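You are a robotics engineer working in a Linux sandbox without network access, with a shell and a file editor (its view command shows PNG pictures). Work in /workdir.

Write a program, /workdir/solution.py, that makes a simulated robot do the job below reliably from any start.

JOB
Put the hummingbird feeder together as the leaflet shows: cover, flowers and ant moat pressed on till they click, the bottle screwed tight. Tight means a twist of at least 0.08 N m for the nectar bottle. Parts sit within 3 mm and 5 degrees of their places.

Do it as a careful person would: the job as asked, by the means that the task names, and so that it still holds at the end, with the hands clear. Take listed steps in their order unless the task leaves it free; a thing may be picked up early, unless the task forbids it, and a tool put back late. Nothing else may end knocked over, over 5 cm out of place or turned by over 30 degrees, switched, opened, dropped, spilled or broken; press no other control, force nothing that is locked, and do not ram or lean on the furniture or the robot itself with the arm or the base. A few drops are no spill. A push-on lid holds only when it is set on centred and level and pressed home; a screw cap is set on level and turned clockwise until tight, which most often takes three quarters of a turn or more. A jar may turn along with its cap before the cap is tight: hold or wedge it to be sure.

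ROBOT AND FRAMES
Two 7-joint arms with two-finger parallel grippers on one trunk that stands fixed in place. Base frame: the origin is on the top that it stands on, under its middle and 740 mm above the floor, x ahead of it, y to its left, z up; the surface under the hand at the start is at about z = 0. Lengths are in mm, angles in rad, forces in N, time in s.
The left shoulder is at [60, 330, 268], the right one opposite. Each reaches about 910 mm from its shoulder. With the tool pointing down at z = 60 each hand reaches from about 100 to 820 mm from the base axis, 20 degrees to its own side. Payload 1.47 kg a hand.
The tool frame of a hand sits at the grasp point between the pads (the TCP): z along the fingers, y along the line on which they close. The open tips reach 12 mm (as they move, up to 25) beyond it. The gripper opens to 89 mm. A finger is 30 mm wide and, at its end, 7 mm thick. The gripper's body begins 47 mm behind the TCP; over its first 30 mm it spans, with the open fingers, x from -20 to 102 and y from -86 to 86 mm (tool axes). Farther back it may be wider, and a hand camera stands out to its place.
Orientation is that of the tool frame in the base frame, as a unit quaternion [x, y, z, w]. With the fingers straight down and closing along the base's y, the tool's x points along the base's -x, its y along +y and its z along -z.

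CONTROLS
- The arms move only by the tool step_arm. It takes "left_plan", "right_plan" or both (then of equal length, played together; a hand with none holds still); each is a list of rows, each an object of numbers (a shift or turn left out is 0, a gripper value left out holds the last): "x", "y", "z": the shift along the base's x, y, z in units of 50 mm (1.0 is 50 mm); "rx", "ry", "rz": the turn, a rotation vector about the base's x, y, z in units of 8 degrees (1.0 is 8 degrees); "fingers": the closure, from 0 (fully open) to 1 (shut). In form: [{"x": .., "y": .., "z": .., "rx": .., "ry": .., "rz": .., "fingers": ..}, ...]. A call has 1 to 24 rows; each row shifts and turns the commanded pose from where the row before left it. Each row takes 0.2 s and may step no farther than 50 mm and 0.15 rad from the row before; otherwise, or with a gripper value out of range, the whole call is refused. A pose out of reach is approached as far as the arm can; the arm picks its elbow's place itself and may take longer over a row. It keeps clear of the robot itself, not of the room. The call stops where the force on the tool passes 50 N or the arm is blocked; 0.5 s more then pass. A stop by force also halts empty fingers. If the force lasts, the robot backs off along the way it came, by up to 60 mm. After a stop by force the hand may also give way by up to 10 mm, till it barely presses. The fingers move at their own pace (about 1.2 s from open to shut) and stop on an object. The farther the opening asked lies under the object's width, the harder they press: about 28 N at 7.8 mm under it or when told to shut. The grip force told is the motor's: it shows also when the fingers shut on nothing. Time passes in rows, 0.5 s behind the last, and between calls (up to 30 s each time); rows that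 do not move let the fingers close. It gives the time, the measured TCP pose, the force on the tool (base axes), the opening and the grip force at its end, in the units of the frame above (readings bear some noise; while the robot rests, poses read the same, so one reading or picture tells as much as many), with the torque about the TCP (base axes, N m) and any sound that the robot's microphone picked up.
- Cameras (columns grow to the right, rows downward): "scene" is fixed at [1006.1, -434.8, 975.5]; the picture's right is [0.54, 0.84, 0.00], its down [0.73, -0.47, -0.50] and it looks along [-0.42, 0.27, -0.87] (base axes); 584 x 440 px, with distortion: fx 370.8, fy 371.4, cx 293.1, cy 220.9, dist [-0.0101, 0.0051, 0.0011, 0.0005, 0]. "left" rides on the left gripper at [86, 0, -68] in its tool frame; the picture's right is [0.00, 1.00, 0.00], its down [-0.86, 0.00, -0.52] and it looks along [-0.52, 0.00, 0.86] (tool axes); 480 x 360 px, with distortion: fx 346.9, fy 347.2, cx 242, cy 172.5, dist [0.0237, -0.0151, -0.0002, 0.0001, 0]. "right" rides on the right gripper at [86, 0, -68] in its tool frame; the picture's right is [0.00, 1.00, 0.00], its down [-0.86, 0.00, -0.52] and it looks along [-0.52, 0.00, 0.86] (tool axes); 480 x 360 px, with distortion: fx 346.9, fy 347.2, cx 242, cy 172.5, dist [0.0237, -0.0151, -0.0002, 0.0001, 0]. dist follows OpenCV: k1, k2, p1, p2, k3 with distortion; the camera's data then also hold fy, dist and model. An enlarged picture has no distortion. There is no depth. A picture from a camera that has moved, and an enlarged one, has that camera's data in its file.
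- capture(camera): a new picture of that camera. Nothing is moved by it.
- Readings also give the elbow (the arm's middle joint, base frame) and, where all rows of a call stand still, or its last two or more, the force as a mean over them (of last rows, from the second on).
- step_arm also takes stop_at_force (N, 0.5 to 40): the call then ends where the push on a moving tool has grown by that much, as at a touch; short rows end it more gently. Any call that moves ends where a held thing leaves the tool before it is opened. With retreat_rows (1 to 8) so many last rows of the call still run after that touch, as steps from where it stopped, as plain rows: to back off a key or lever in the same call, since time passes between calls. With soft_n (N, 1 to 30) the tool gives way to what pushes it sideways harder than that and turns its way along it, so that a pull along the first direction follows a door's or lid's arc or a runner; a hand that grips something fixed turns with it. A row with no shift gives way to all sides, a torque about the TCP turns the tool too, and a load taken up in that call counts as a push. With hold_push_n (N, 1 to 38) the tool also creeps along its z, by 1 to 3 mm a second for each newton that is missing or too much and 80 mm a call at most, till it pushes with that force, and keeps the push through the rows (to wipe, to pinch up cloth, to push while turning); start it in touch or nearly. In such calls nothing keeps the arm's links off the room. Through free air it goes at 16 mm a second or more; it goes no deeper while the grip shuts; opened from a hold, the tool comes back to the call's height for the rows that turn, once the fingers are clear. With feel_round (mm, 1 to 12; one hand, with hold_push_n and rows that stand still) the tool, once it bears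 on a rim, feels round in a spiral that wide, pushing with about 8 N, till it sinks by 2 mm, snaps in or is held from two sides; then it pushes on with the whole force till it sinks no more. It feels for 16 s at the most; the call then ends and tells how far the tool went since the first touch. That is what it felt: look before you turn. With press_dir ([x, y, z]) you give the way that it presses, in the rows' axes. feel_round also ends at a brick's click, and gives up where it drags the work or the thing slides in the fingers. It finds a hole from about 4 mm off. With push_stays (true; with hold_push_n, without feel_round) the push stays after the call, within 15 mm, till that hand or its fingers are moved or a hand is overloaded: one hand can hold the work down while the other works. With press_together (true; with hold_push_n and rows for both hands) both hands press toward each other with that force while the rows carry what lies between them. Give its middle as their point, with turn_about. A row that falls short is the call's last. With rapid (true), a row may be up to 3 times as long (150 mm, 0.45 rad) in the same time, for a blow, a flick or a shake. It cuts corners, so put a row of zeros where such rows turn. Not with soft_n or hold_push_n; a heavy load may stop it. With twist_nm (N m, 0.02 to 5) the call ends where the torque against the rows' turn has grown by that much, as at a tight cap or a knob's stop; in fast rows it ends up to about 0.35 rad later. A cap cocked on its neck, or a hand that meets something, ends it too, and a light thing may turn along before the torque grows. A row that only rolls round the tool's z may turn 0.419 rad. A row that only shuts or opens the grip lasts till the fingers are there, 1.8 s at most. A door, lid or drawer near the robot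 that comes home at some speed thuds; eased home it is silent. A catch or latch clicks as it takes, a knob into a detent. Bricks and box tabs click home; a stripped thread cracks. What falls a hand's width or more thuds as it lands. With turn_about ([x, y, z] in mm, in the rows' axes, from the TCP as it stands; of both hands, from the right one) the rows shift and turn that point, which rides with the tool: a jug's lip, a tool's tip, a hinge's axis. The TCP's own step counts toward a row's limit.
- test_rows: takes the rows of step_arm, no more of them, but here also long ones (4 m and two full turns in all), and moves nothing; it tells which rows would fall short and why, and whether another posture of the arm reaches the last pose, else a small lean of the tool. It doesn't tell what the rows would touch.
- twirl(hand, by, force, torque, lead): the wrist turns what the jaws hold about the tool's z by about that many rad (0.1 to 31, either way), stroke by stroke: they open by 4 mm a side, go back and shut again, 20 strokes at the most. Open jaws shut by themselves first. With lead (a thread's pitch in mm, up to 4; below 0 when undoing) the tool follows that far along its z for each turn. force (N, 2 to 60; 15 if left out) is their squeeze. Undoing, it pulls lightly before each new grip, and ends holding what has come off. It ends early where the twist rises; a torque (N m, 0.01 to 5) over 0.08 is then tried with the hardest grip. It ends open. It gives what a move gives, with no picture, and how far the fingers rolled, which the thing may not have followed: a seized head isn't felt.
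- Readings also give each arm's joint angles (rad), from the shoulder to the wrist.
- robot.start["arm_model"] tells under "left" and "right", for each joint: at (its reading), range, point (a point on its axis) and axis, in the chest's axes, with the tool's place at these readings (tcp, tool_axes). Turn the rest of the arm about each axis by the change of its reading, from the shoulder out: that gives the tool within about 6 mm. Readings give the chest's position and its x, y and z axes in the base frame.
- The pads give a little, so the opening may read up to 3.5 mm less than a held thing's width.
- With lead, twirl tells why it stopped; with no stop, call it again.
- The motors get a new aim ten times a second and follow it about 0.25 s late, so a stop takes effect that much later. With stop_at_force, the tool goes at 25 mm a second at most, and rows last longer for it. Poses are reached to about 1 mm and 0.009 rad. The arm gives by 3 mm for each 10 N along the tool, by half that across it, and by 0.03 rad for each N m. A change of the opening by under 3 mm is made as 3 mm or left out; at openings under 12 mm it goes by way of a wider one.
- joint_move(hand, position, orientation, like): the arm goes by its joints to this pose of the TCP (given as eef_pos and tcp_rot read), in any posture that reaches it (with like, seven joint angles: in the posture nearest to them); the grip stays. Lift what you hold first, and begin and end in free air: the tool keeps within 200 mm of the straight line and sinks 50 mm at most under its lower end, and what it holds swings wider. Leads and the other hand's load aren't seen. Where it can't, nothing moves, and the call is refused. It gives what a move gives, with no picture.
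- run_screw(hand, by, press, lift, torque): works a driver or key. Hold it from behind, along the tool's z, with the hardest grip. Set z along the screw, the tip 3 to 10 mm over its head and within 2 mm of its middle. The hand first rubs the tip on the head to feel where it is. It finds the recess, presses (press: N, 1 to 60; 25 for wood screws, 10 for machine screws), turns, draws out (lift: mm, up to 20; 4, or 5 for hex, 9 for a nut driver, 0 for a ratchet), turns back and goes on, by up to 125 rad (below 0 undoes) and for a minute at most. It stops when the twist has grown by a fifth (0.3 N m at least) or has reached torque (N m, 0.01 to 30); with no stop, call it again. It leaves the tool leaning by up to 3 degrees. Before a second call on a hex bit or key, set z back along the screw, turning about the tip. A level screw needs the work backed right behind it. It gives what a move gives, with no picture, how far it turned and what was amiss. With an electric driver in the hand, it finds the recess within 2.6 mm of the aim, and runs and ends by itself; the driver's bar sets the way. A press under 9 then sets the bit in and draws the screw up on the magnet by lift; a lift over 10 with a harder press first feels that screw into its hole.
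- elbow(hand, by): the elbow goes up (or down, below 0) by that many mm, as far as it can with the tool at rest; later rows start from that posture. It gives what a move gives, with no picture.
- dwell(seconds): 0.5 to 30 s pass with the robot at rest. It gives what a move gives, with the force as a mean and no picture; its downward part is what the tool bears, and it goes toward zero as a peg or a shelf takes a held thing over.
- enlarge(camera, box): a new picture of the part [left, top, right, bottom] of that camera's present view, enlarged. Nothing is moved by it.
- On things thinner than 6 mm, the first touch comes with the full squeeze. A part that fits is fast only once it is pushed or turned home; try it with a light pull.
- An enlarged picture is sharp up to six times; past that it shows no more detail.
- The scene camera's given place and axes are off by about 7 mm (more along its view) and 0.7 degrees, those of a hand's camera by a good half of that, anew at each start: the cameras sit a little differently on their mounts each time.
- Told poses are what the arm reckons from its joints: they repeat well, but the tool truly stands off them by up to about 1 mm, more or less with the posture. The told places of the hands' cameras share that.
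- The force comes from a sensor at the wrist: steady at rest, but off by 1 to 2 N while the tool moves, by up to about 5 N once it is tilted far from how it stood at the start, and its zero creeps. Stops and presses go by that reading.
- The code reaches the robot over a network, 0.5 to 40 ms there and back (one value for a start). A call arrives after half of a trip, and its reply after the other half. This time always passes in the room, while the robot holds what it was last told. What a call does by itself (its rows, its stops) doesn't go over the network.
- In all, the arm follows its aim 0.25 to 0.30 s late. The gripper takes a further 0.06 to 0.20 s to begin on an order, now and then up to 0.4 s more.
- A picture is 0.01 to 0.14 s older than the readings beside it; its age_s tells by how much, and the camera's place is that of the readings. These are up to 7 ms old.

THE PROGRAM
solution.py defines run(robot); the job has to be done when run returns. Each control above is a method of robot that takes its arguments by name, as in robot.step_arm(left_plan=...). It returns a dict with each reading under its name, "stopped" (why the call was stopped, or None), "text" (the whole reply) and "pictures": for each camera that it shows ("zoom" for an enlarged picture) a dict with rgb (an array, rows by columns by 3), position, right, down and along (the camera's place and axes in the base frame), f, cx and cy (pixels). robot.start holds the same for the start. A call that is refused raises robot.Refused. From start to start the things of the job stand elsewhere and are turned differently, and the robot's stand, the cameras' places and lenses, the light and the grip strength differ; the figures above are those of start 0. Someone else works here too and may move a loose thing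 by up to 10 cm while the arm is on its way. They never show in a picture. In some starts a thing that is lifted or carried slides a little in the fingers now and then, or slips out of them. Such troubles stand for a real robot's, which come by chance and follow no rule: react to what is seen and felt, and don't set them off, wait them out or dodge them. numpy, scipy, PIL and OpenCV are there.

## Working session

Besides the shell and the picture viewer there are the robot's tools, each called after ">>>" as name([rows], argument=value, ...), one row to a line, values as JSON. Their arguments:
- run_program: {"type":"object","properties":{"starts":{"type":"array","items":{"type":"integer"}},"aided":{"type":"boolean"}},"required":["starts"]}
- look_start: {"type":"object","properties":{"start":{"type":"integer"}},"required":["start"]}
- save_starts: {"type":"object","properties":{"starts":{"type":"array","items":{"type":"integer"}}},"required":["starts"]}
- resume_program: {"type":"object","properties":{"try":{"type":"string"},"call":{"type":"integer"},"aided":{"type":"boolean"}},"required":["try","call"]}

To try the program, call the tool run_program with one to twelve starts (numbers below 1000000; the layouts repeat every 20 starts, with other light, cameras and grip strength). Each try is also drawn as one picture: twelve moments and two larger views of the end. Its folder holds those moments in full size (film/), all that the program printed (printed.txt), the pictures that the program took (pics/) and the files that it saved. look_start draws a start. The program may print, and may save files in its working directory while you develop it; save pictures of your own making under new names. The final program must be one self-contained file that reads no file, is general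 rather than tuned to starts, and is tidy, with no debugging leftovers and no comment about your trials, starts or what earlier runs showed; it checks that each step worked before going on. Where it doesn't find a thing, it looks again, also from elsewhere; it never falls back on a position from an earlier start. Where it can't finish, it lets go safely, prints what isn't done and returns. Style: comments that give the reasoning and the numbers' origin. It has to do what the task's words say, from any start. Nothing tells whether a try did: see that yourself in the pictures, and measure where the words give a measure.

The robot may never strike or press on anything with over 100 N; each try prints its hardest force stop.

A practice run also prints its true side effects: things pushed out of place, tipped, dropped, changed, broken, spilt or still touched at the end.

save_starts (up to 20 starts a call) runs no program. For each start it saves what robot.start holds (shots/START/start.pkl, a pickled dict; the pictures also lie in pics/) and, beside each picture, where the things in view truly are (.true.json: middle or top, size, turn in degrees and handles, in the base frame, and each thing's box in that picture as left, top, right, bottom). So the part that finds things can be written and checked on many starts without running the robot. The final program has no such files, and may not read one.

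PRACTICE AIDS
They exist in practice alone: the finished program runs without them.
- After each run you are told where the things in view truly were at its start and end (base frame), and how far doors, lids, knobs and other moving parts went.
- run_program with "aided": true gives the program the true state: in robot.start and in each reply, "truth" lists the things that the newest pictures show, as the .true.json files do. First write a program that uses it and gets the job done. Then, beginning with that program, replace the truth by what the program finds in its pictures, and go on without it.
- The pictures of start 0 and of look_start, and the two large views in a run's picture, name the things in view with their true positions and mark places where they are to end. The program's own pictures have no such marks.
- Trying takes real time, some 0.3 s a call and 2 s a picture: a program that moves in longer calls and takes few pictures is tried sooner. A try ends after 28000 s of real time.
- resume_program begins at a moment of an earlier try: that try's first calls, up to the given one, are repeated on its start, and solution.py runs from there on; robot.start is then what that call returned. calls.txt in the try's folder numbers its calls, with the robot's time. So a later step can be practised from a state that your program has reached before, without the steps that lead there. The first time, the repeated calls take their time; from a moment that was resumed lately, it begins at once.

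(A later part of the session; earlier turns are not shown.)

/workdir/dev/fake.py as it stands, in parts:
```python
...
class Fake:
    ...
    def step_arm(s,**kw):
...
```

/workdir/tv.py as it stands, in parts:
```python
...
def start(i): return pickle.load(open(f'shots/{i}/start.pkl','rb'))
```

>>> run_program(starts=[120,121,122,123,124,125,126,127,128,129,130,131])

```text
start 120: the program ran to its end; ended at 418 s after 357 calls; force stops 0; side effects: none; picture: runs/040_start120/film.png
truly, at the start (base frame, mm): feeder basin middle [432.0, -124.0, 20.0], turned -155.0 degrees; perch ring middle [656.0, -168.0, 10.0], turned -83.0 degrees; feeder cover middle [872.0, -249.0, 15.0], turned -59.0 degrees; plastic flower middle [-26.0, -193.0, 13.0], turned 152.0 degrees; plastic flower middle [145.0, -29.0, 13.0], turned -149.0 degrees; plastic flower middle [273.0, -170.0, 13.0], turned 105.0 degrees; plastic flower middle [255.0, -51.0, 11.0], turned -11.0 degrees; nectar bottle middle [43.0, -188.0, 29.0], turned -134.0 degrees; ant moat middle [253.0, 2.0, 28.0], turned -83.0 degrees; feeder leaflet middle [459.0, 313.0, 133.0], turned -4.0 degrees; drying board middle [153.0, -109.0, 28.0], turned 0.0 degrees
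truly, at the end (base frame, mm): feeder basin middle [465.0, -64.0, 20.0], turned -170.0 degrees; perch ring middle [465.0, -63.0, 28.0], turned -93.0 degrees; feeder cover middle [465.0, -64.0, 45.0], turned -5.0 degrees; plastic flower middle [493.0, -97.0, 58.0], turned 157.0 degrees; plastic flower middle [432.0, -91.0, 58.0], turned 154.0 degrees; plastic flower middle [437.0, -31.0, 58.0], turned 149.0 degrees; plastic flower middle [498.0, -36.0, 58.0], turned 169.0 degrees; nectar bottle middle [465.0, -64.0, 105.0], turned -11.0 degrees; ant moat middle [465.0, -64.0, 180.0], turned -53.0 degrees
The bottle is tight at 0.17 N m.
The feeder is assembled.

start 121: the program ran to its end; ended at 376 s after 311 calls; force stops 0; side effects: none; picture: runs/040_start121/film.png
truly, at the start (base frame, mm): feeder basin middle [450.0, -144.0, 20.0], turned -85.0 degrees; perch ring middle [681.0, -142.0, 10.0], turned -8.0 degrees; feeder cover middle [869.0, -13.0, 15.0], turned -95.0 degrees; plastic flower middle [237.0, 52.0, 13.0], turned -54.0 degrees; plastic flower middle [361.0, 3.0, 13.0], turned -84.0 degrees; plastic flower middle [-7.0, -131.0, 25.0], turned -68.0 degrees; plastic flower middle [144.0, -121.0, 25.0], turned 65.0 degrees; nectar bottle middle [203.0, -192.0, 27.0], turned 17.0 degrees; ant moat middle [137.0, 71.0, 28.0], turned 46.0 degrees; feeder leaflet middle [513.0, 271.0, 133.0], turned -19.0 degrees; drying board middle [152.0, -110.0, 28.0], turned 0.0 degrees
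truly, at the end (base frame, mm): feeder basin middle [456.0, -144.0, 20.0], turned -97.0 degrees; perch ring middle [456.0, -144.0, 28.0], turned -1.0 degrees; feeder cover middle [456.0, -144.0, 45.0], turned 10.0 degrees; plastic flower middle [421.0, -120.0, 58.0], turned -105.0 degrees; plastic flower middle [432.0, -180.0, 58.0], turned -141.0 degrees; plastic flower middle [492.0, -169.0, 58.0], turned -46.0 degrees; plastic flower middle [481.0, -109.0, 58.0], turned 57.0 degrees; nectar bottle middle [456.0, -144.0, 105.0], turned -131.0 degrees; ant moat middle [456.0, -144.0, 180.0], turned -22.0 degrees
The bottle is tight at 0.23 N m.
The feeder is assembled.

start 122: the program ran to its end; ended at 350 s after 284 calls; force stops 0; side effects: none; picture: runs/040_start122/film.png
truly, at the start (base frame, mm): feeder basin middle [194.0, 195.0, 20.0], turned 179.0 degrees; perch ring middle [386.0, 60.0, 10.0], turned -92.0 degrees; feeder cover middle [304.0, -222.0, 15.0], turned 177.0 degrees; plastic flower middle [394.0, 522.0, 13.0], turned -31.0 degrees; plastic flower middle [166.0, 563.0, 25.0], turned -167.0 degrees; plastic flower middle [383.0, 381.0, 13.0], turned -4.0 degrees; nectar bottle middle [349.0, 444.0, 27.0], turned -8.0 degrees; ant moat middle [415.0, 321.0, 28.0], turned -177.0 degrees; feeder leaflet middle [614.0, 249.0, 133.0], turned -93.0 degrees; drying board middle [194.0, 539.0, 28.0], turned -85.0 degrees
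truly, at the end (base frame, mm): feeder basin middle [231.0, -69.0, 20.0], turned -160.0 degrees; perch ring middle [231.0, -69.0, 28.0], turned -96.0 degrees; feeder cover middle [231.0, -69.0, 45.0], turned 166.0 degrees; plastic flower middle [210.0, -32.0, 58.0], turned 168.0 degrees; plastic flower middle [194.0, -91.0, 58.0], turned 16.0 degrees; plastic flower middle [268.0, -47.0, 58.0], turned -72.0 degrees; plastic flower middle [253.0, -106.0, 58.0], turned -161.0 degrees; nectar bottle middle [231.0, -69.0, 105.0], turned 8.0 degrees; ant moat middle [231.0, -69.0, 180.0], turned 105.0 degrees
The bottle is tight at 0.20 N m.
The feeder is assembled.

start 123: the program ran to its end; ended at 388 s after 327 calls; force stops 0; side effects: none; picture: runs/040_start123/film.png
truly, at the start (base frame, mm): feeder basin middle [377.0, -45.0, 20.0], turned -107.0 degrees; perch ring middle [614.0, 10.0, 10.0], turned 92.0 degrees; feeder cover middle [811.0, -223.0, 15.0], turned 89.0 degrees; plastic flower middle [-34.0, -161.0, 13.0], turned -63.0 degrees; plastic flower middle [193.0, -202.0, 13.0], turned 98.0 degrees; plastic flower middle [130.0, -188.0, 13.0], turned 43.0 degrees; plastic flower middle [87.0, -129.0, 24.0], turned 119.0 degrees; nectar bottle middle [142.0, 14.0, 27.0], turned 146.0 degrees; ant moat middle [242.0, 94.0, 28.0], turned -87.0 degrees; feeder leaflet middle [454.0, 196.0, 76.0], turned -48.0 degrees
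truly, at the end (base frame, mm): feeder basin middle [383.0, -206.0, 20.0], turned -128.0 degrees; perch ring middle [383.0, -205.0, 28.0], turned 109.0 degrees; feeder cover middle [383.0, -206.0, 45.0], turned 23.0 degrees; plastic flower middle [343.0, -190.0, 58.0], turned -113.0 degrees; plastic flower middle [423.0, -222.0, 58.0], turned 74.0 degrees; plastic flower middle [399.0, -166.0, 58.0], turned 63.0 degrees; plastic flower middle [367.0, -246.0, 58.0], turned -144.0 degrees; nectar bottle middle [383.0, -206.0, 105.0], turned 145.0 degrees; ant moat middle [383.0, -206.0, 180.0], turned -78.0 degrees
The bottle is tight at 0.23 N m.
The feeder is assembled.

start 124: the program ran to its end; ended at 373 s after 304 calls; force stops 0; side effects: none; picture: runs/040_start124/film.png
truly, at the start (base frame, mm): feeder basin middle [285.0, 239.0, 20.0], turned -82.0 degrees; perch ring middle [211.0, 33.0, 10.0], turned 178.0 degrees; feeder cover middle [342.0, -215.0, 15.0], turned -113.0 degrees; plastic flower middle [360.0, 533.0, 13.0], turned -51.0 degrees; plastic flower middle [260.0, 438.0, 12.0], turned -5.0 degrees; plastic flower middle [159.0, 633.0, 13.0], turned 24.0 degrees; nectar bottle middle [14.0, 796.0, 27.0], turned 153.0 degrees; ant moat middle [339.0, 464.0, 28.0], turned 10.0 degrees; feeder leaflet middle [615.0, 90.0, 133.0], turned -90.0 degrees; drying board middle [212.0, 538.0, 28.0], turned -93.0 degrees
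truly, at the end (base frame, mm): feeder basin middle [381.0, 173.0, 20.0], turned -105.0 degrees; perch ring middle [380.0, 173.0, 28.0], turned 160.0 degrees; feeder cover middle [381.0, 173.0, 45.0], turned -78.0 degrees; plastic flower middle [417.0, 150.0, 58.0], turned 10.0 degrees; plastic flower middle [358.0, 137.0, 58.0], turned -130.0 degrees; plastic flower middle [405.0, 209.0, 58.0], turned -104.0 degrees; plastic flower middle [345.0, 197.0, 58.0], turned -149.0 degrees; nectar bottle middle [381.0, 173.0, 105.0], turned 90.0 degrees; ant moat middle [381.0, 173.0, 180.0], turned -30.0 degrees
The bottle is tight at 0.21 N m.
The feeder is assembled.

start 125: the program ran to its end; ended at 340 s after 278 calls; force stops 0; side effects: none; picture: runs/040_start125/film.png
truly, at the start (base frame, mm): feeder basin middle [206.0, 207.0, 20.0], turned -147.0 degrees; perch ring middle [304.0, -34.0, 10.0], turned 49.0 degrees; feeder cover middle [297.0, -250.0, 15.0], turned 0.0 degrees; plastic flower middle [143.0, 449.0, 25.0], turned -84.0 degrees; plastic flower middle [340.0, 297.0, 13.0], turned 176.0 degrees; plastic flower middle [316.0, 514.0, 13.0], turned 106.0 degrees; plastic flower middle [122.0, 586.0, 13.0], turned 38.0 degrees; nectar bottle middle [365.0, 421.0, 27.0], turned 91.0 degrees; ant moat middle [355.0, 202.0, 28.0], turned 147.0 degrees; drying board middle [175.0, 502.0, 28.0], turned -93.0 degrees; feeder leaflet middle [632.0, 180.0, 133.0], turned -102.0 degrees
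truly, at the end (base frame, mm): feeder basin middle [219.0, 149.0, 20.0], turned -163.0 degrees; perch ring middle [218.0, 149.0, 28.0], turned 40.0 degrees; feeder cover middle [219.0, 149.0, 45.0], turned -16.0 degrees; plastic flower middle [257.0, 170.0, 58.0], turned -115.0 degrees; plastic flower middle [198.0, 186.0, 58.0], turned 90.0 degrees; plastic flower middle [181.0, 128.0, 58.0], turned 2.0 degrees; plastic flower middle [240.0, 111.0, 58.0], turned -40.0 degrees; nectar bottle middle [219.0, 149.0, 105.0], turned 24.0 degrees; ant moat middle [219.0, 149.0, 180.0], turned 105.0 degrees
the ring: the ring slipped out
The bottle is tight at 0.29 N m.
The feeder is assembled.

start 126: the program ran to its end; ended at 349 s after 312 calls; force stops 0; side effects: none; picture: runs/040_start126/film.png
truly, at the start (base frame, mm): feeder basin middle [379.0, 250.0, 20.0], turned -126.0 degrees; perch ring middle [361.0, 22.0, 10.0], turned -93.0 degrees; feeder cover middle [170.0, -179.0, 15.0], turned 111.0 degrees; plastic flower middle [177.0, 438.0, 13.0], turned 167.0 degrees; plastic flower middle [173.0, 613.0, 25.0], turned -85.0 degrees; plastic flower middle [298.0, 463.0, 13.0], turned -90.0 degrees; plastic flower middle [151.0, 118.0, 13.0], turned 46.0 degrees; nectar bottle middle [116.0, 578.0, 27.0], turned 74.0 degrees; ant moat middle [392.0, 459.0, 28.0], turned 48.0 degrees; feeder leaflet middle [632.0, 265.0, 133.0], turned -85.0 degrees; drying board middle [216.0, 542.0, 28.0], turned -83.0 degrees
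truly, at the end (base frame, mm): feeder basin middle [347.0, 240.0, 20.0], turned -140.0 degrees; perch ring middle [347.0, 239.0, 28.0], turned -11.0 degrees; feeder cover middle [347.0, 240.0, 45.0], turned 146.0 degrees; plastic flower middle [305.0, 231.0, 58.0], turned 172.0 degrees; plastic flower middle [355.0, 197.0, 58.0], turned -171.0 degrees; plastic flower middle [339.0, 282.0, 58.0], turned 120.0 degrees; plastic flower middle [389.0, 248.0, 58.0], turned 122.0 degrees; nectar bottle middle [347.0, 240.0, 105.0], turned 91.0 degrees; ant moat middle [347.0, 240.0, 180.0], turned 4.0 degrees
The bottle is tight at 0.25 N m.
The feeder is assembled.

start 127: the program ran to its end; ended at 320 s after 273 calls; force stops 0; side effects: none; picture: runs/040_start127/film.png
truly, at the start (base frame, mm): feeder basin middle [253.0, 237.0, 20.0], turned -7.0 degrees; perch ring middle [271.0, -3.0, 10.0], turned -113.0 degrees; feeder cover middle [390.0, -227.0, 15.0], turned -155.0 degrees; plastic flower middle [254.0, 572.0, 25.0], turned -39.0 degrees; plastic flower middle [120.0, 601.0, 13.0], turned 96.0 degrees; plastic flower middle [333.0, 579.0, 13.0], turned 88.0 degrees; plastic flower middle [384.0, 269.0, 13.0], turned 7.0 degrees; nectar bottle middle [116.0, 763.0, 27.0], turned -165.0 degrees; ant moat middle [357.0, 405.0, 28.0], turned 65.0 degrees; feeder leaflet middle [568.0, 170.0, 133.0], turned -106.0 degrees; drying board middle [231.0, 561.0, 28.0], turned -92.0 degrees
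truly, at the end (base frame, mm): feeder basin middle [262.0, 237.0, 20.0], turned -21.0 degrees; perch ring middle [262.0, 236.0, 28.0], turned -149.0 degrees; feeder cover middle [262.0, 237.0, 45.0], turned -104.0 degrees; plastic flower middle [240.0, 274.0, 58.0], turned -155.0 degrees; plastic flower middle [299.0, 258.0, 58.0], turned 56.0 degrees; plastic flower middle [284.0, 200.0, 58.0], turned 111.0 degrees; plastic flower middle [225.0, 215.0, 58.0], turned -96.0 degrees; nectar bottle middle [262.0, 237.0, 105.0], turned 132.0 degrees; ant moat middle [262.0, 237.0, 180.0], turned 5.0 degrees
The bottle is tight at 0.23 N m.
The feeder is assembled.

start 128: the program ran to its end; ended at 435 s after 367 calls; force stops 0; side effects: none; picture: runs/040_start128/film.png
truly, at the start (base frame, mm): feeder basin middle [476.0, -63.0, 20.0], turned -170.0 degrees; perch ring middle [420.0, 220.0, 10.0], turned -166.0 degrees; feeder cover middle [191.0, -55.0, 15.0], turned -66.0 degrees; plastic flower middle [547.0, 259.0, 11.0], turned 87.0 degrees; plastic flower middle [548.0, 66.0, 13.0], turned 108.0 degrees; plastic flower middle [610.0, 189.0, 12.0], turned -55.0 degrees; plastic flower middle [584.0, 304.0, 13.0], turned -142.0 degrees; nectar bottle middle [856.0, 293.0, 27.0], turned -137.0 degrees; ant moat middle [734.0, 71.0, 28.0], turned -25.0 degrees; feeder leaflet middle [575.0, -305.0, 133.0], turned 172.0 degrees; drying board middle [756.0, 232.0, 28.0], turned 174.0 degrees
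truly, at the end (base frame, mm): feeder basin middle [482.0, -68.0, 20.0], turned 178.0 degrees; perch ring middle [483.0, -68.0, 28.0], turned 158.0 degrees; feeder cover middle [482.0, -68.0, 45.0], turned -62.0 degrees; plastic flower middle [523.0, -81.0, 58.0], turned 77.0 degrees; plastic flower middle [469.0, -110.0, 58.0], turned 96.0 degrees; plastic flower middle [441.0, -56.0, 58.0], turned -43.0 degrees; plastic flower middle [495.0, -27.0, 58.0], turned -161.0 degrees; nectar bottle middle [482.0, -68.0, 105.0], turned 42.0 degrees; ant moat middle [482.0, -68.0, 180.0], turned -39.0 degrees
The bottle is tight at 0.21 N m.
The feeder is assembled.

start 129: the program ran to its end; ended at 334 s after 287 calls; force stops 0; side effects: none; picture: runs/040_start129/film.png
truly, at the start (base frame, mm): feeder basin middle [217.0, 215.0, 20.0], turned 0.0 degrees; perch ring middle [282.0, -2.0, 10.0], turned 70.0 degrees; feeder cover middle [307.0, -255.0, 15.0], turned -122.0 degrees; plastic flower middle [148.0, 486.0, 13.0], turned -60.0 degrees; plastic flower middle [174.0, 564.0, 13.0], turned -16.0 degrees; plastic flower middle [267.0, 424.0, 25.0], turned -110.0 degrees; plastic flower middle [300.0, 556.0, 13.0], turned -133.0 degrees; nectar bottle middle [370.0, 532.0, 27.0], turned 127.0 degrees; ant moat middle [340.0, 291.0, 28.0], turned 26.0 degrees; feeder leaflet middle [589.0, 123.0, 133.0], turned -75.0 degrees; drying board middle [240.0, 498.0, 28.0], turned -90.0 degrees
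truly, at the end (base frame, mm): feeder basin middle [352.0, 165.0, 20.0], turned -47.0 degrees; perch ring middle [352.0, 166.0, 28.0], turned 51.0 degrees; feeder cover middle [352.0, 165.0, 45.0], turned -115.0 degrees; plastic flower middle [312.0, 150.0, 58.0], turned -92.0 degrees; plastic flower middle [367.0, 125.0, 58.0], turned -117.0 degrees; plastic flower middle [392.0, 180.0, 58.0], turned -102.0 degrees; plastic flower middle [337.0, 205.0, 58.0], turned 0.0 degrees; nectar bottle middle [352.0, 165.0, 105.0], turned 46.0 degrees; ant moat middle [352.0, 165.0, 180.0], turned 0.0 degrees
The bottle is tight at 0.26 N m.
The feeder is assembled.

start 130: the program ran to its end; ended at 387 s after 325 calls; force stops 0; side effects: none; picture: runs/040_start130/film.png
truly, at the start (base frame, mm): feeder basin middle [413.0, 233.0, 20.0], turned 2.0 degrees; perch ring middle [350.0, 40.0, 10.0], turned -6.0 degrees; feeder cover middle [313.0, -189.0, 15.0], turned 179.0 degrees; plastic flower middle [281.0, 266.0, 13.0], turned -21.0 degrees; plastic flower middle [388.0, 432.0, 13.0], turned -173.0 degrees; plastic flower middle [210.0, 274.0, 13.0], turned 34.0 degrees; plastic flower middle [214.0, 163.0, 13.0], turned 70.0 degrees; nectar bottle middle [138.0, 620.0, 27.0], turned 104.0 degrees; ant moat middle [383.0, 551.0, 28.0], turned 171.0 degrees; drying board middle [240.0, 498.0, 28.0], turned -90.0 degrees; feeder leaflet middle [634.0, 269.0, 133.0], turned -94.0 degrees
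truly, at the end (base frame, mm): feeder basin middle [422.0, 223.0, 20.0], turned -18.0 degrees; perch ring middle [421.0, 223.0, 28.0], turned -2.0 degrees; feeder cover middle [422.0, 223.0, 45.0], turned -133.0 degrees; plastic flower middle [379.0, 221.0, 58.0], turned -7.0 degrees; plastic flower middle [420.0, 266.0, 58.0], turned 82.0 degrees; plastic flower middle [423.0, 180.0, 58.0], turned -108.0 degrees; plastic flower middle [465.0, 224.0, 58.0], turned 99.0 degrees; nectar bottle middle [422.0, 223.0, 105.0], turned 80.0 degrees; ant moat middle [422.0, 223.0, 180.0], turned 105.0 degrees
the ring: the ring is no longer as it was
the cover: the cover slipped out
the cover: the right arm was stopped: stopped (right hand): the held thing left the tool; the commanded pose is now the measured one
The bottle is tight at 0.25 N m.
The feeder is assembled.

start 131: the program ran to its end; ended at 364 s after 338 calls; force stops 0; side effects: none; picture: runs/040_start131/film.png
truly, at the start (base frame, mm): feeder basin middle [422.0, 135.0, 20.0], turned 154.0 degrees; perch ring middle [212.0, -82.0, 10.0], turned 97.0 degrees; feeder cover middle [18.0, 148.0, 15.0], turned -92.0 degrees; plastic flower middle [588.0, -53.0, 13.0], turned -175.0 degrees; plastic flower middle [627.0, 29.0, 13.0], turned -93.0 degrees; plastic flower middle [365.0, -45.0, 13.0], turned -21.0 degrees; plastic flower middle [800.0, 172.0, 13.0], turned -164.0 degrees; nectar bottle middle [674.0, 193.0, 28.0], turned 138.0 degrees; ant moat middle [729.0, -130.0, 28.0], turned -64.0 degrees; feeder leaflet middle [560.0, -335.0, 133.0], turned 178.0 degrees
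truly, at the end (base frame, mm): feeder basin middle [429.0, 131.0, 20.0], turned 145.0 degrees; perch ring middle [429.0, 130.0, 28.0], turned 36.0 degrees; feeder cover middle [429.0, 131.0, 45.0], turned -156.0 degrees; plastic flower middle [469.0, 115.0, 58.0], turned -107.0 degrees; plastic flower middle [414.0, 91.0, 58.0], turned -63.0 degrees; plastic flower middle [445.0, 171.0, 58.0], turned -59.0 degrees; plastic flower middle [389.0, 146.0, 58.0], turned 52.0 degrees; nectar bottle middle [429.0, 131.0, 105.0], turned 54.0 degrees; ant moat middle [429.0, 131.0, 180.0], turned -27.0 degrees
the cover: the right hand finds no way there
The bottle is tight at 0.20 N m.
The feeder is assembled.
```

```bash
cd /workdir; export PYTHONPATH=dev:$PYTHONPATH; cat dev/ends.py; python dev/ends.py 040; python -c "
from PIL import Image; print(Image.open('runs/040_start125/film.png').size)"
```

```text
import sys,glob
from PIL import Image, ImageDraw
runs=sorted(glob.glob('/workdir/runs/%s_start*'%sys.argv[1]))
W,H=400,300
out=Image.new('RGB',(W*4,H*((len(runs)+3)//4)))
for i,r in enumerate(runs):
    im=Image.open(sorted(glob.glob(r+'/film/*.png'))[-1]).convert('RGB').resize((W,H),Image.LANCZOS)
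    ImageDraw.Draw(im).text((4,4),r.split('_')[-1],fill=(255,255,0))
    out.paste(im,(i%4*W,i//4*H))
out.save('/workdir/v/ends.png')
(1280, 1000)
```

View /workdir/v/ends.png

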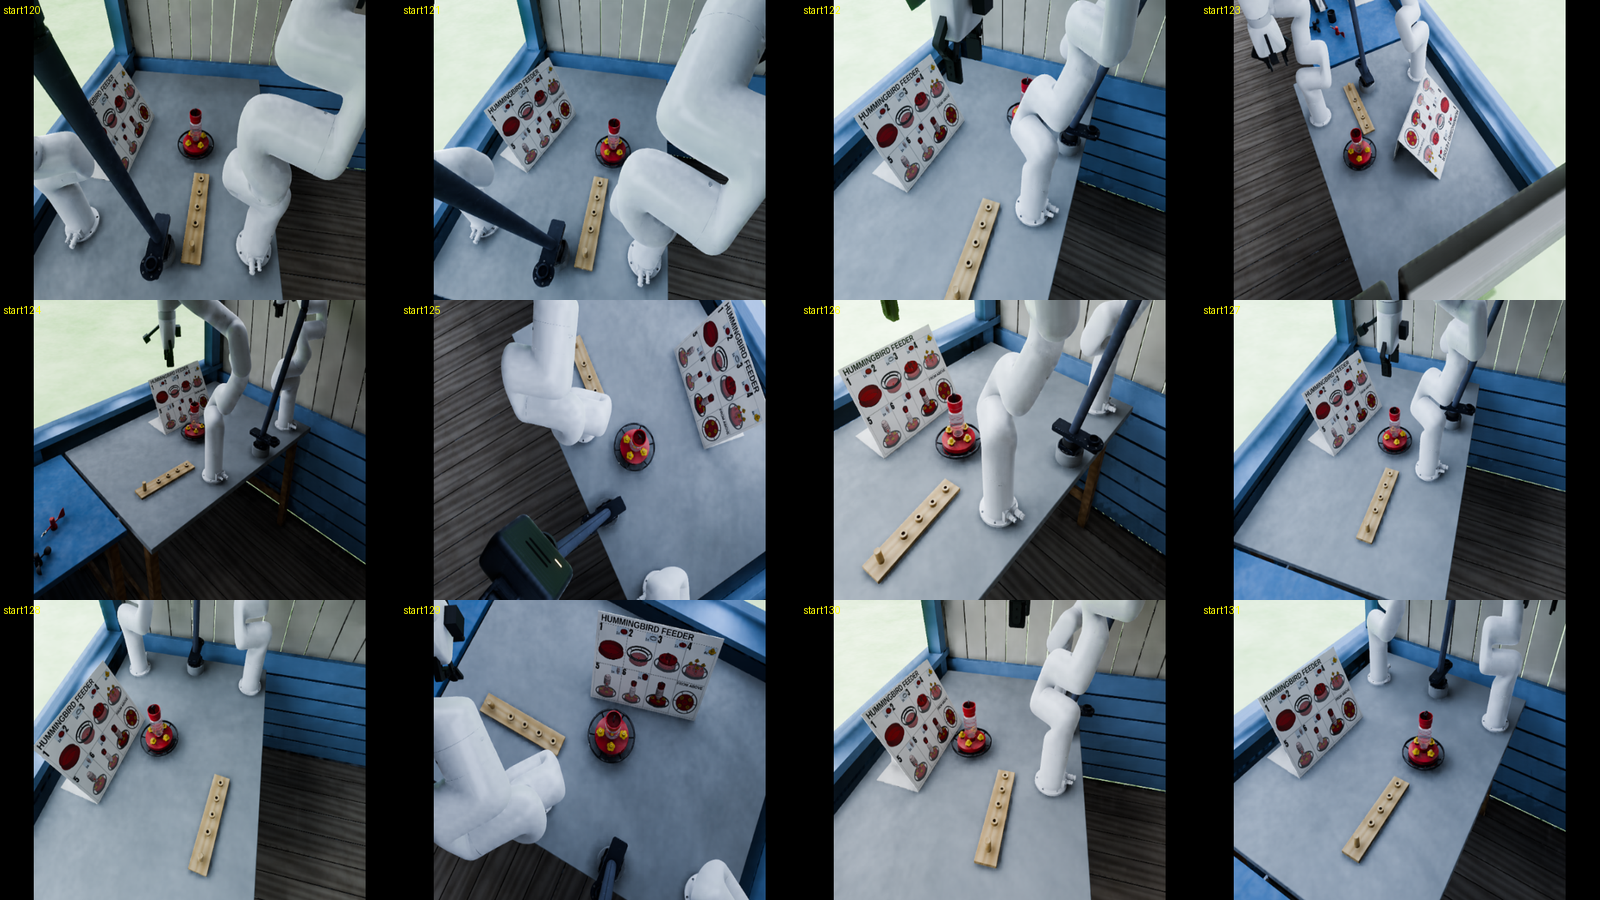

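View /workdir/runs/040_start130/film.png

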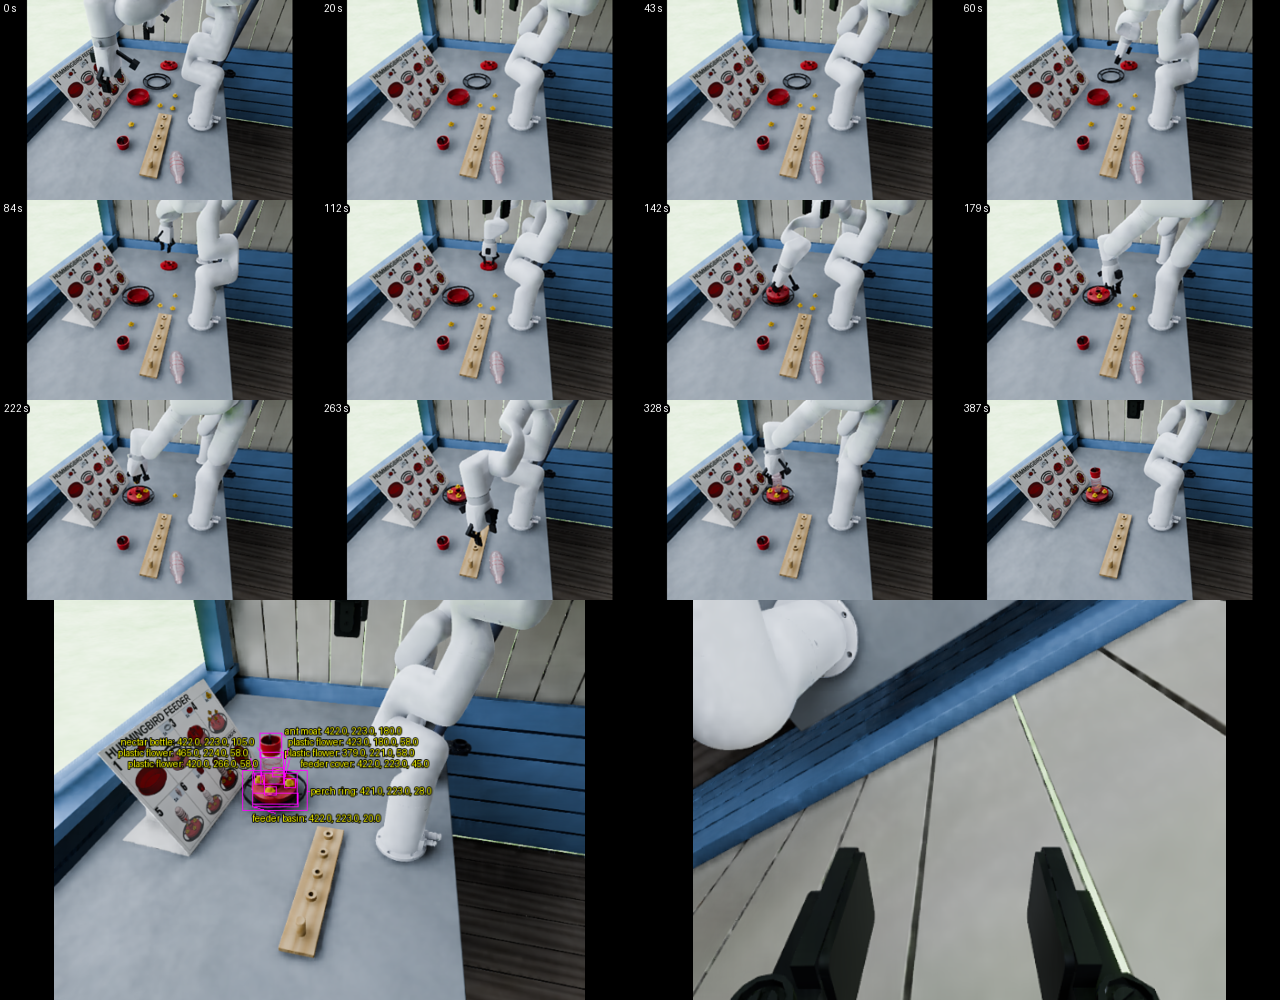

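```bash
cd /workdir; awk 'NR>=215 && NR<=262' runs/040_start125/calls.txt | cut -c1-150; ls exp; cat exp/e12.py | head -30
```

```text
215 245.0 s step_arm
216 246.4 s step_arm
217 247.8 s step_arm
218 249.0 s step_arm
219 249.8 s step_arm
220 252.9 s joint_move
221 254.5 s joint_move
222 254.5 s enlarge
223 255.4 s step_arm
224 258.4 s step_arm
225 260.2 s step_arm
226 262.2 s step_arm
227 270.6 s step_arm
228 271.6 s step_arm
229 272.8 s step_arm
230 275.8 s step_arm
231 277.7 s step_arm
232 285.6 s step_arm
233 286.6 s step_arm
234 288.0 s step_arm
235 291.2 s step_arm
236 293.1 s step_arm
237 297.4 s step_arm
238 298.2 s step_arm
239 299.0 s step_arm
240 299.8 s step_arm
241 300.7 s step_arm
242 301.5 s step_arm
243 302.5 s step_arm
244 303.7 s step_arm
245 304.9 s step_arm
246 306.2 s joint_move
247 307.9 s joint_move
248 307.9 s enlarge
249 309.0 s step_arm
250 310.1 s joint_move
251 310.2 s enlarge
252 311.1 s step_arm
253 313.4 s step_arm
254 315.4 s step_arm
255 316.5 s step_arm
256 316.5 s enlarge
257 319.0 s joint_move
258 320.2 s joint_move
259 320.2 s enlarge
260 320.3 s enlarge
261 320.4 s enlarge
262 321.5 s dwell
base.py
dev.py
e1.py
e10.py
e11.py
e12.py
e13.py
e2.py
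e3.py
e4.py
e5.py
e6.py
e7.py
e8.py
e9.py
head.py
hidden.py
stress.py
upside.py
import numpy as np
def run(robot):
    h = 'left'; now = dict(robot.start)
    def step(tag, rows, **k):
        r = robot.step_arm(**{h + '_plan': rows}, **k); now.update(r)
        print(tag, r['time_s'], r[h + '_eef_pos'], r[h + '_force'], r[h + '_gripper_width'], r.get('heard') or '', (r['stopped'] or '')[:40]); return r
    top = np.array(now[h + '_eef_pos'])
    step('up', [{'z': .3}]); top[2] += 15; step('shut', [{'fingers': 1}])
    step('feel', [{'z': -.66}], stop_at_force=3.5)
    zero = np.array(now[h + '_force']); total = np.zeros(3)
    for i in range(12):
        f = np.array(now[h + '_force']) - zero
        if f[2] > 43: break
        by = np.r_[f[:2] * 0.5, -3]; total += by
        r = step('push', [dict(zip('xyz', (by / 50).tolist()))])
    step('ease', [{'x': -total[0] / 50, 'y': -total[1] / 50}, {}], hold_push_n=1.5, press_dir=[0, 0, -1])
    print(total)
    for _ in range(2):
        d = (top - now[h + '_eef_pos']) / 50; step('up', [dict(zip('xyz', d.tolist()))])
```

```bash
cd /workdir; cat > exp/e14.py <<'E'
import numpy as np
def run(robot):
    h = min(('left', 'right'), key=lambda x: abs(robot.start[x + '_gripper_width'] - 54) + robot.start[x + '_eef_pos'][2])
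    for push in (21, 21, 24, 24, 28, 28, 32, 32):
        r = robot.step_arm(**{h + '_plan': [{'rz': -0.5}]}, hold_push_n=push)
        print(push, r[h + '_eef_pos'], r[h + '_force'], r[h + '_wrist_torque'], r[h + '_gripper_width'], r.get('heard'), r['stopped'])
    robot.step_arm(**{h + '_plan': [{}, {}]}, hold_push_n=1.5, press_dir=[0, 0, -1])
    robot.step_arm(**{h + '_plan': [{'fingers': 0.15}]})
    robot.step_arm(**{h + '_plan': [{'z': 0.8}] * 3})
E
cp exp/e14.py solution.py
```

```text
(no output)
```

>>> resume_program(try="040_start125", call=242)

```text
start 125: the program ran to its end; ended at 311 s after 11 calls; force stops 0; side effects: none; picture: runs/041_start125/film.png
truly, at the start (base frame, mm): feeder basin middle [206.0, 207.0, 20.0], turned -147.0 degrees; perch ring middle [304.0, -34.0, 10.0], turned 49.0 degrees; feeder cover middle [297.0, -250.0, 15.0], turned 0.0 degrees; plastic flower middle [143.0, 449.0, 25.0], turned -84.0 degrees; plastic flower middle [340.0, 297.0, 13.0], turned 176.0 degrees; plastic flower middle [316.0, 514.0, 13.0], turned 106.0 degrees; plastic flower middle [122.0, 586.0, 13.0], turned 38.0 degrees; nectar bottle middle [365.0, 421.0, 27.0], turned 91.0 degrees; ant moat middle [355.0, 202.0, 28.0], turned 147.0 degrees; drying board middle [175.0, 502.0, 28.0], turned -93.0 degrees; feeder leaflet middle [632.0, 180.0, 133.0], turned -102.0 degrees
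truly, at the end (base frame, mm): feeder basin middle [220.0, 149.0, 20.0], turned 171.0 degrees; perch ring middle [220.0, 150.0, 28.0], turned 14.0 degrees; feeder cover middle [220.0, 149.0, 45.0], turned -47.0 degrees; plastic flower middle [221.0, 192.0, 58.0], turned 59.0 degrees; plastic flower middle [177.0, 150.0, 58.0], turned -28.0 degrees; plastic flower middle [219.0, 106.0, 58.0], turned -71.0 degrees; nectar bottle middle [220.0, 149.0, 105.0], turned -7.0 degrees; drying board middle [175.0, 502.0, 28.0], turned -93.0 degrees; feeder leaflet middle [632.0, 180.0, 133.0], turned -102.0 degrees
21 [222.8, 146.3, 135.3] [-1.4, 1.3, 19.8] [0.04, 0.14, 0.28] 54.1 None None
21 [222.9, 145.8, 135.3] [-1.6, -1.2, 20.7] [0.02, 0.19, 0.34] 54.1 None None
24 [223.6, 146.3, 135.1] [-1.2, -0.4, 22.9] [0.1, 0.16, 0.3] 54.1 None None
24 [223.6, 145.8, 135.1] [0.0, -0.7, 22.4] [0.05, 0.15, 0.29] 54.1 None None
28 [224.0, 145.8, 135.0] [-1.8, -0.2, 26.7] [0.15, 0.18, 0.34] 54.1 None None
28 [224.3, 145.0, 134.7] [-0.4, 2.7, 29.3] [0.14, 0.15, 0.31] 54.1 None None
32 [224.4, 144.7, 134.3] [-1.3, -0.2, 29.4] [0.0, 0.09, 0.31] 54.1 None None
32 [224.5, 145.0, 133.4] [-1.1, -0.4, 29.1] [0.1, 0.2, 0.32] 54.1 None None
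```

```bash
cd /workdir; cp dev/final_040.py solution.py; md5sum solution.py
```

```text
82b7dbb35d9b236aabb8a8ab5d9ed183  solution.py
```

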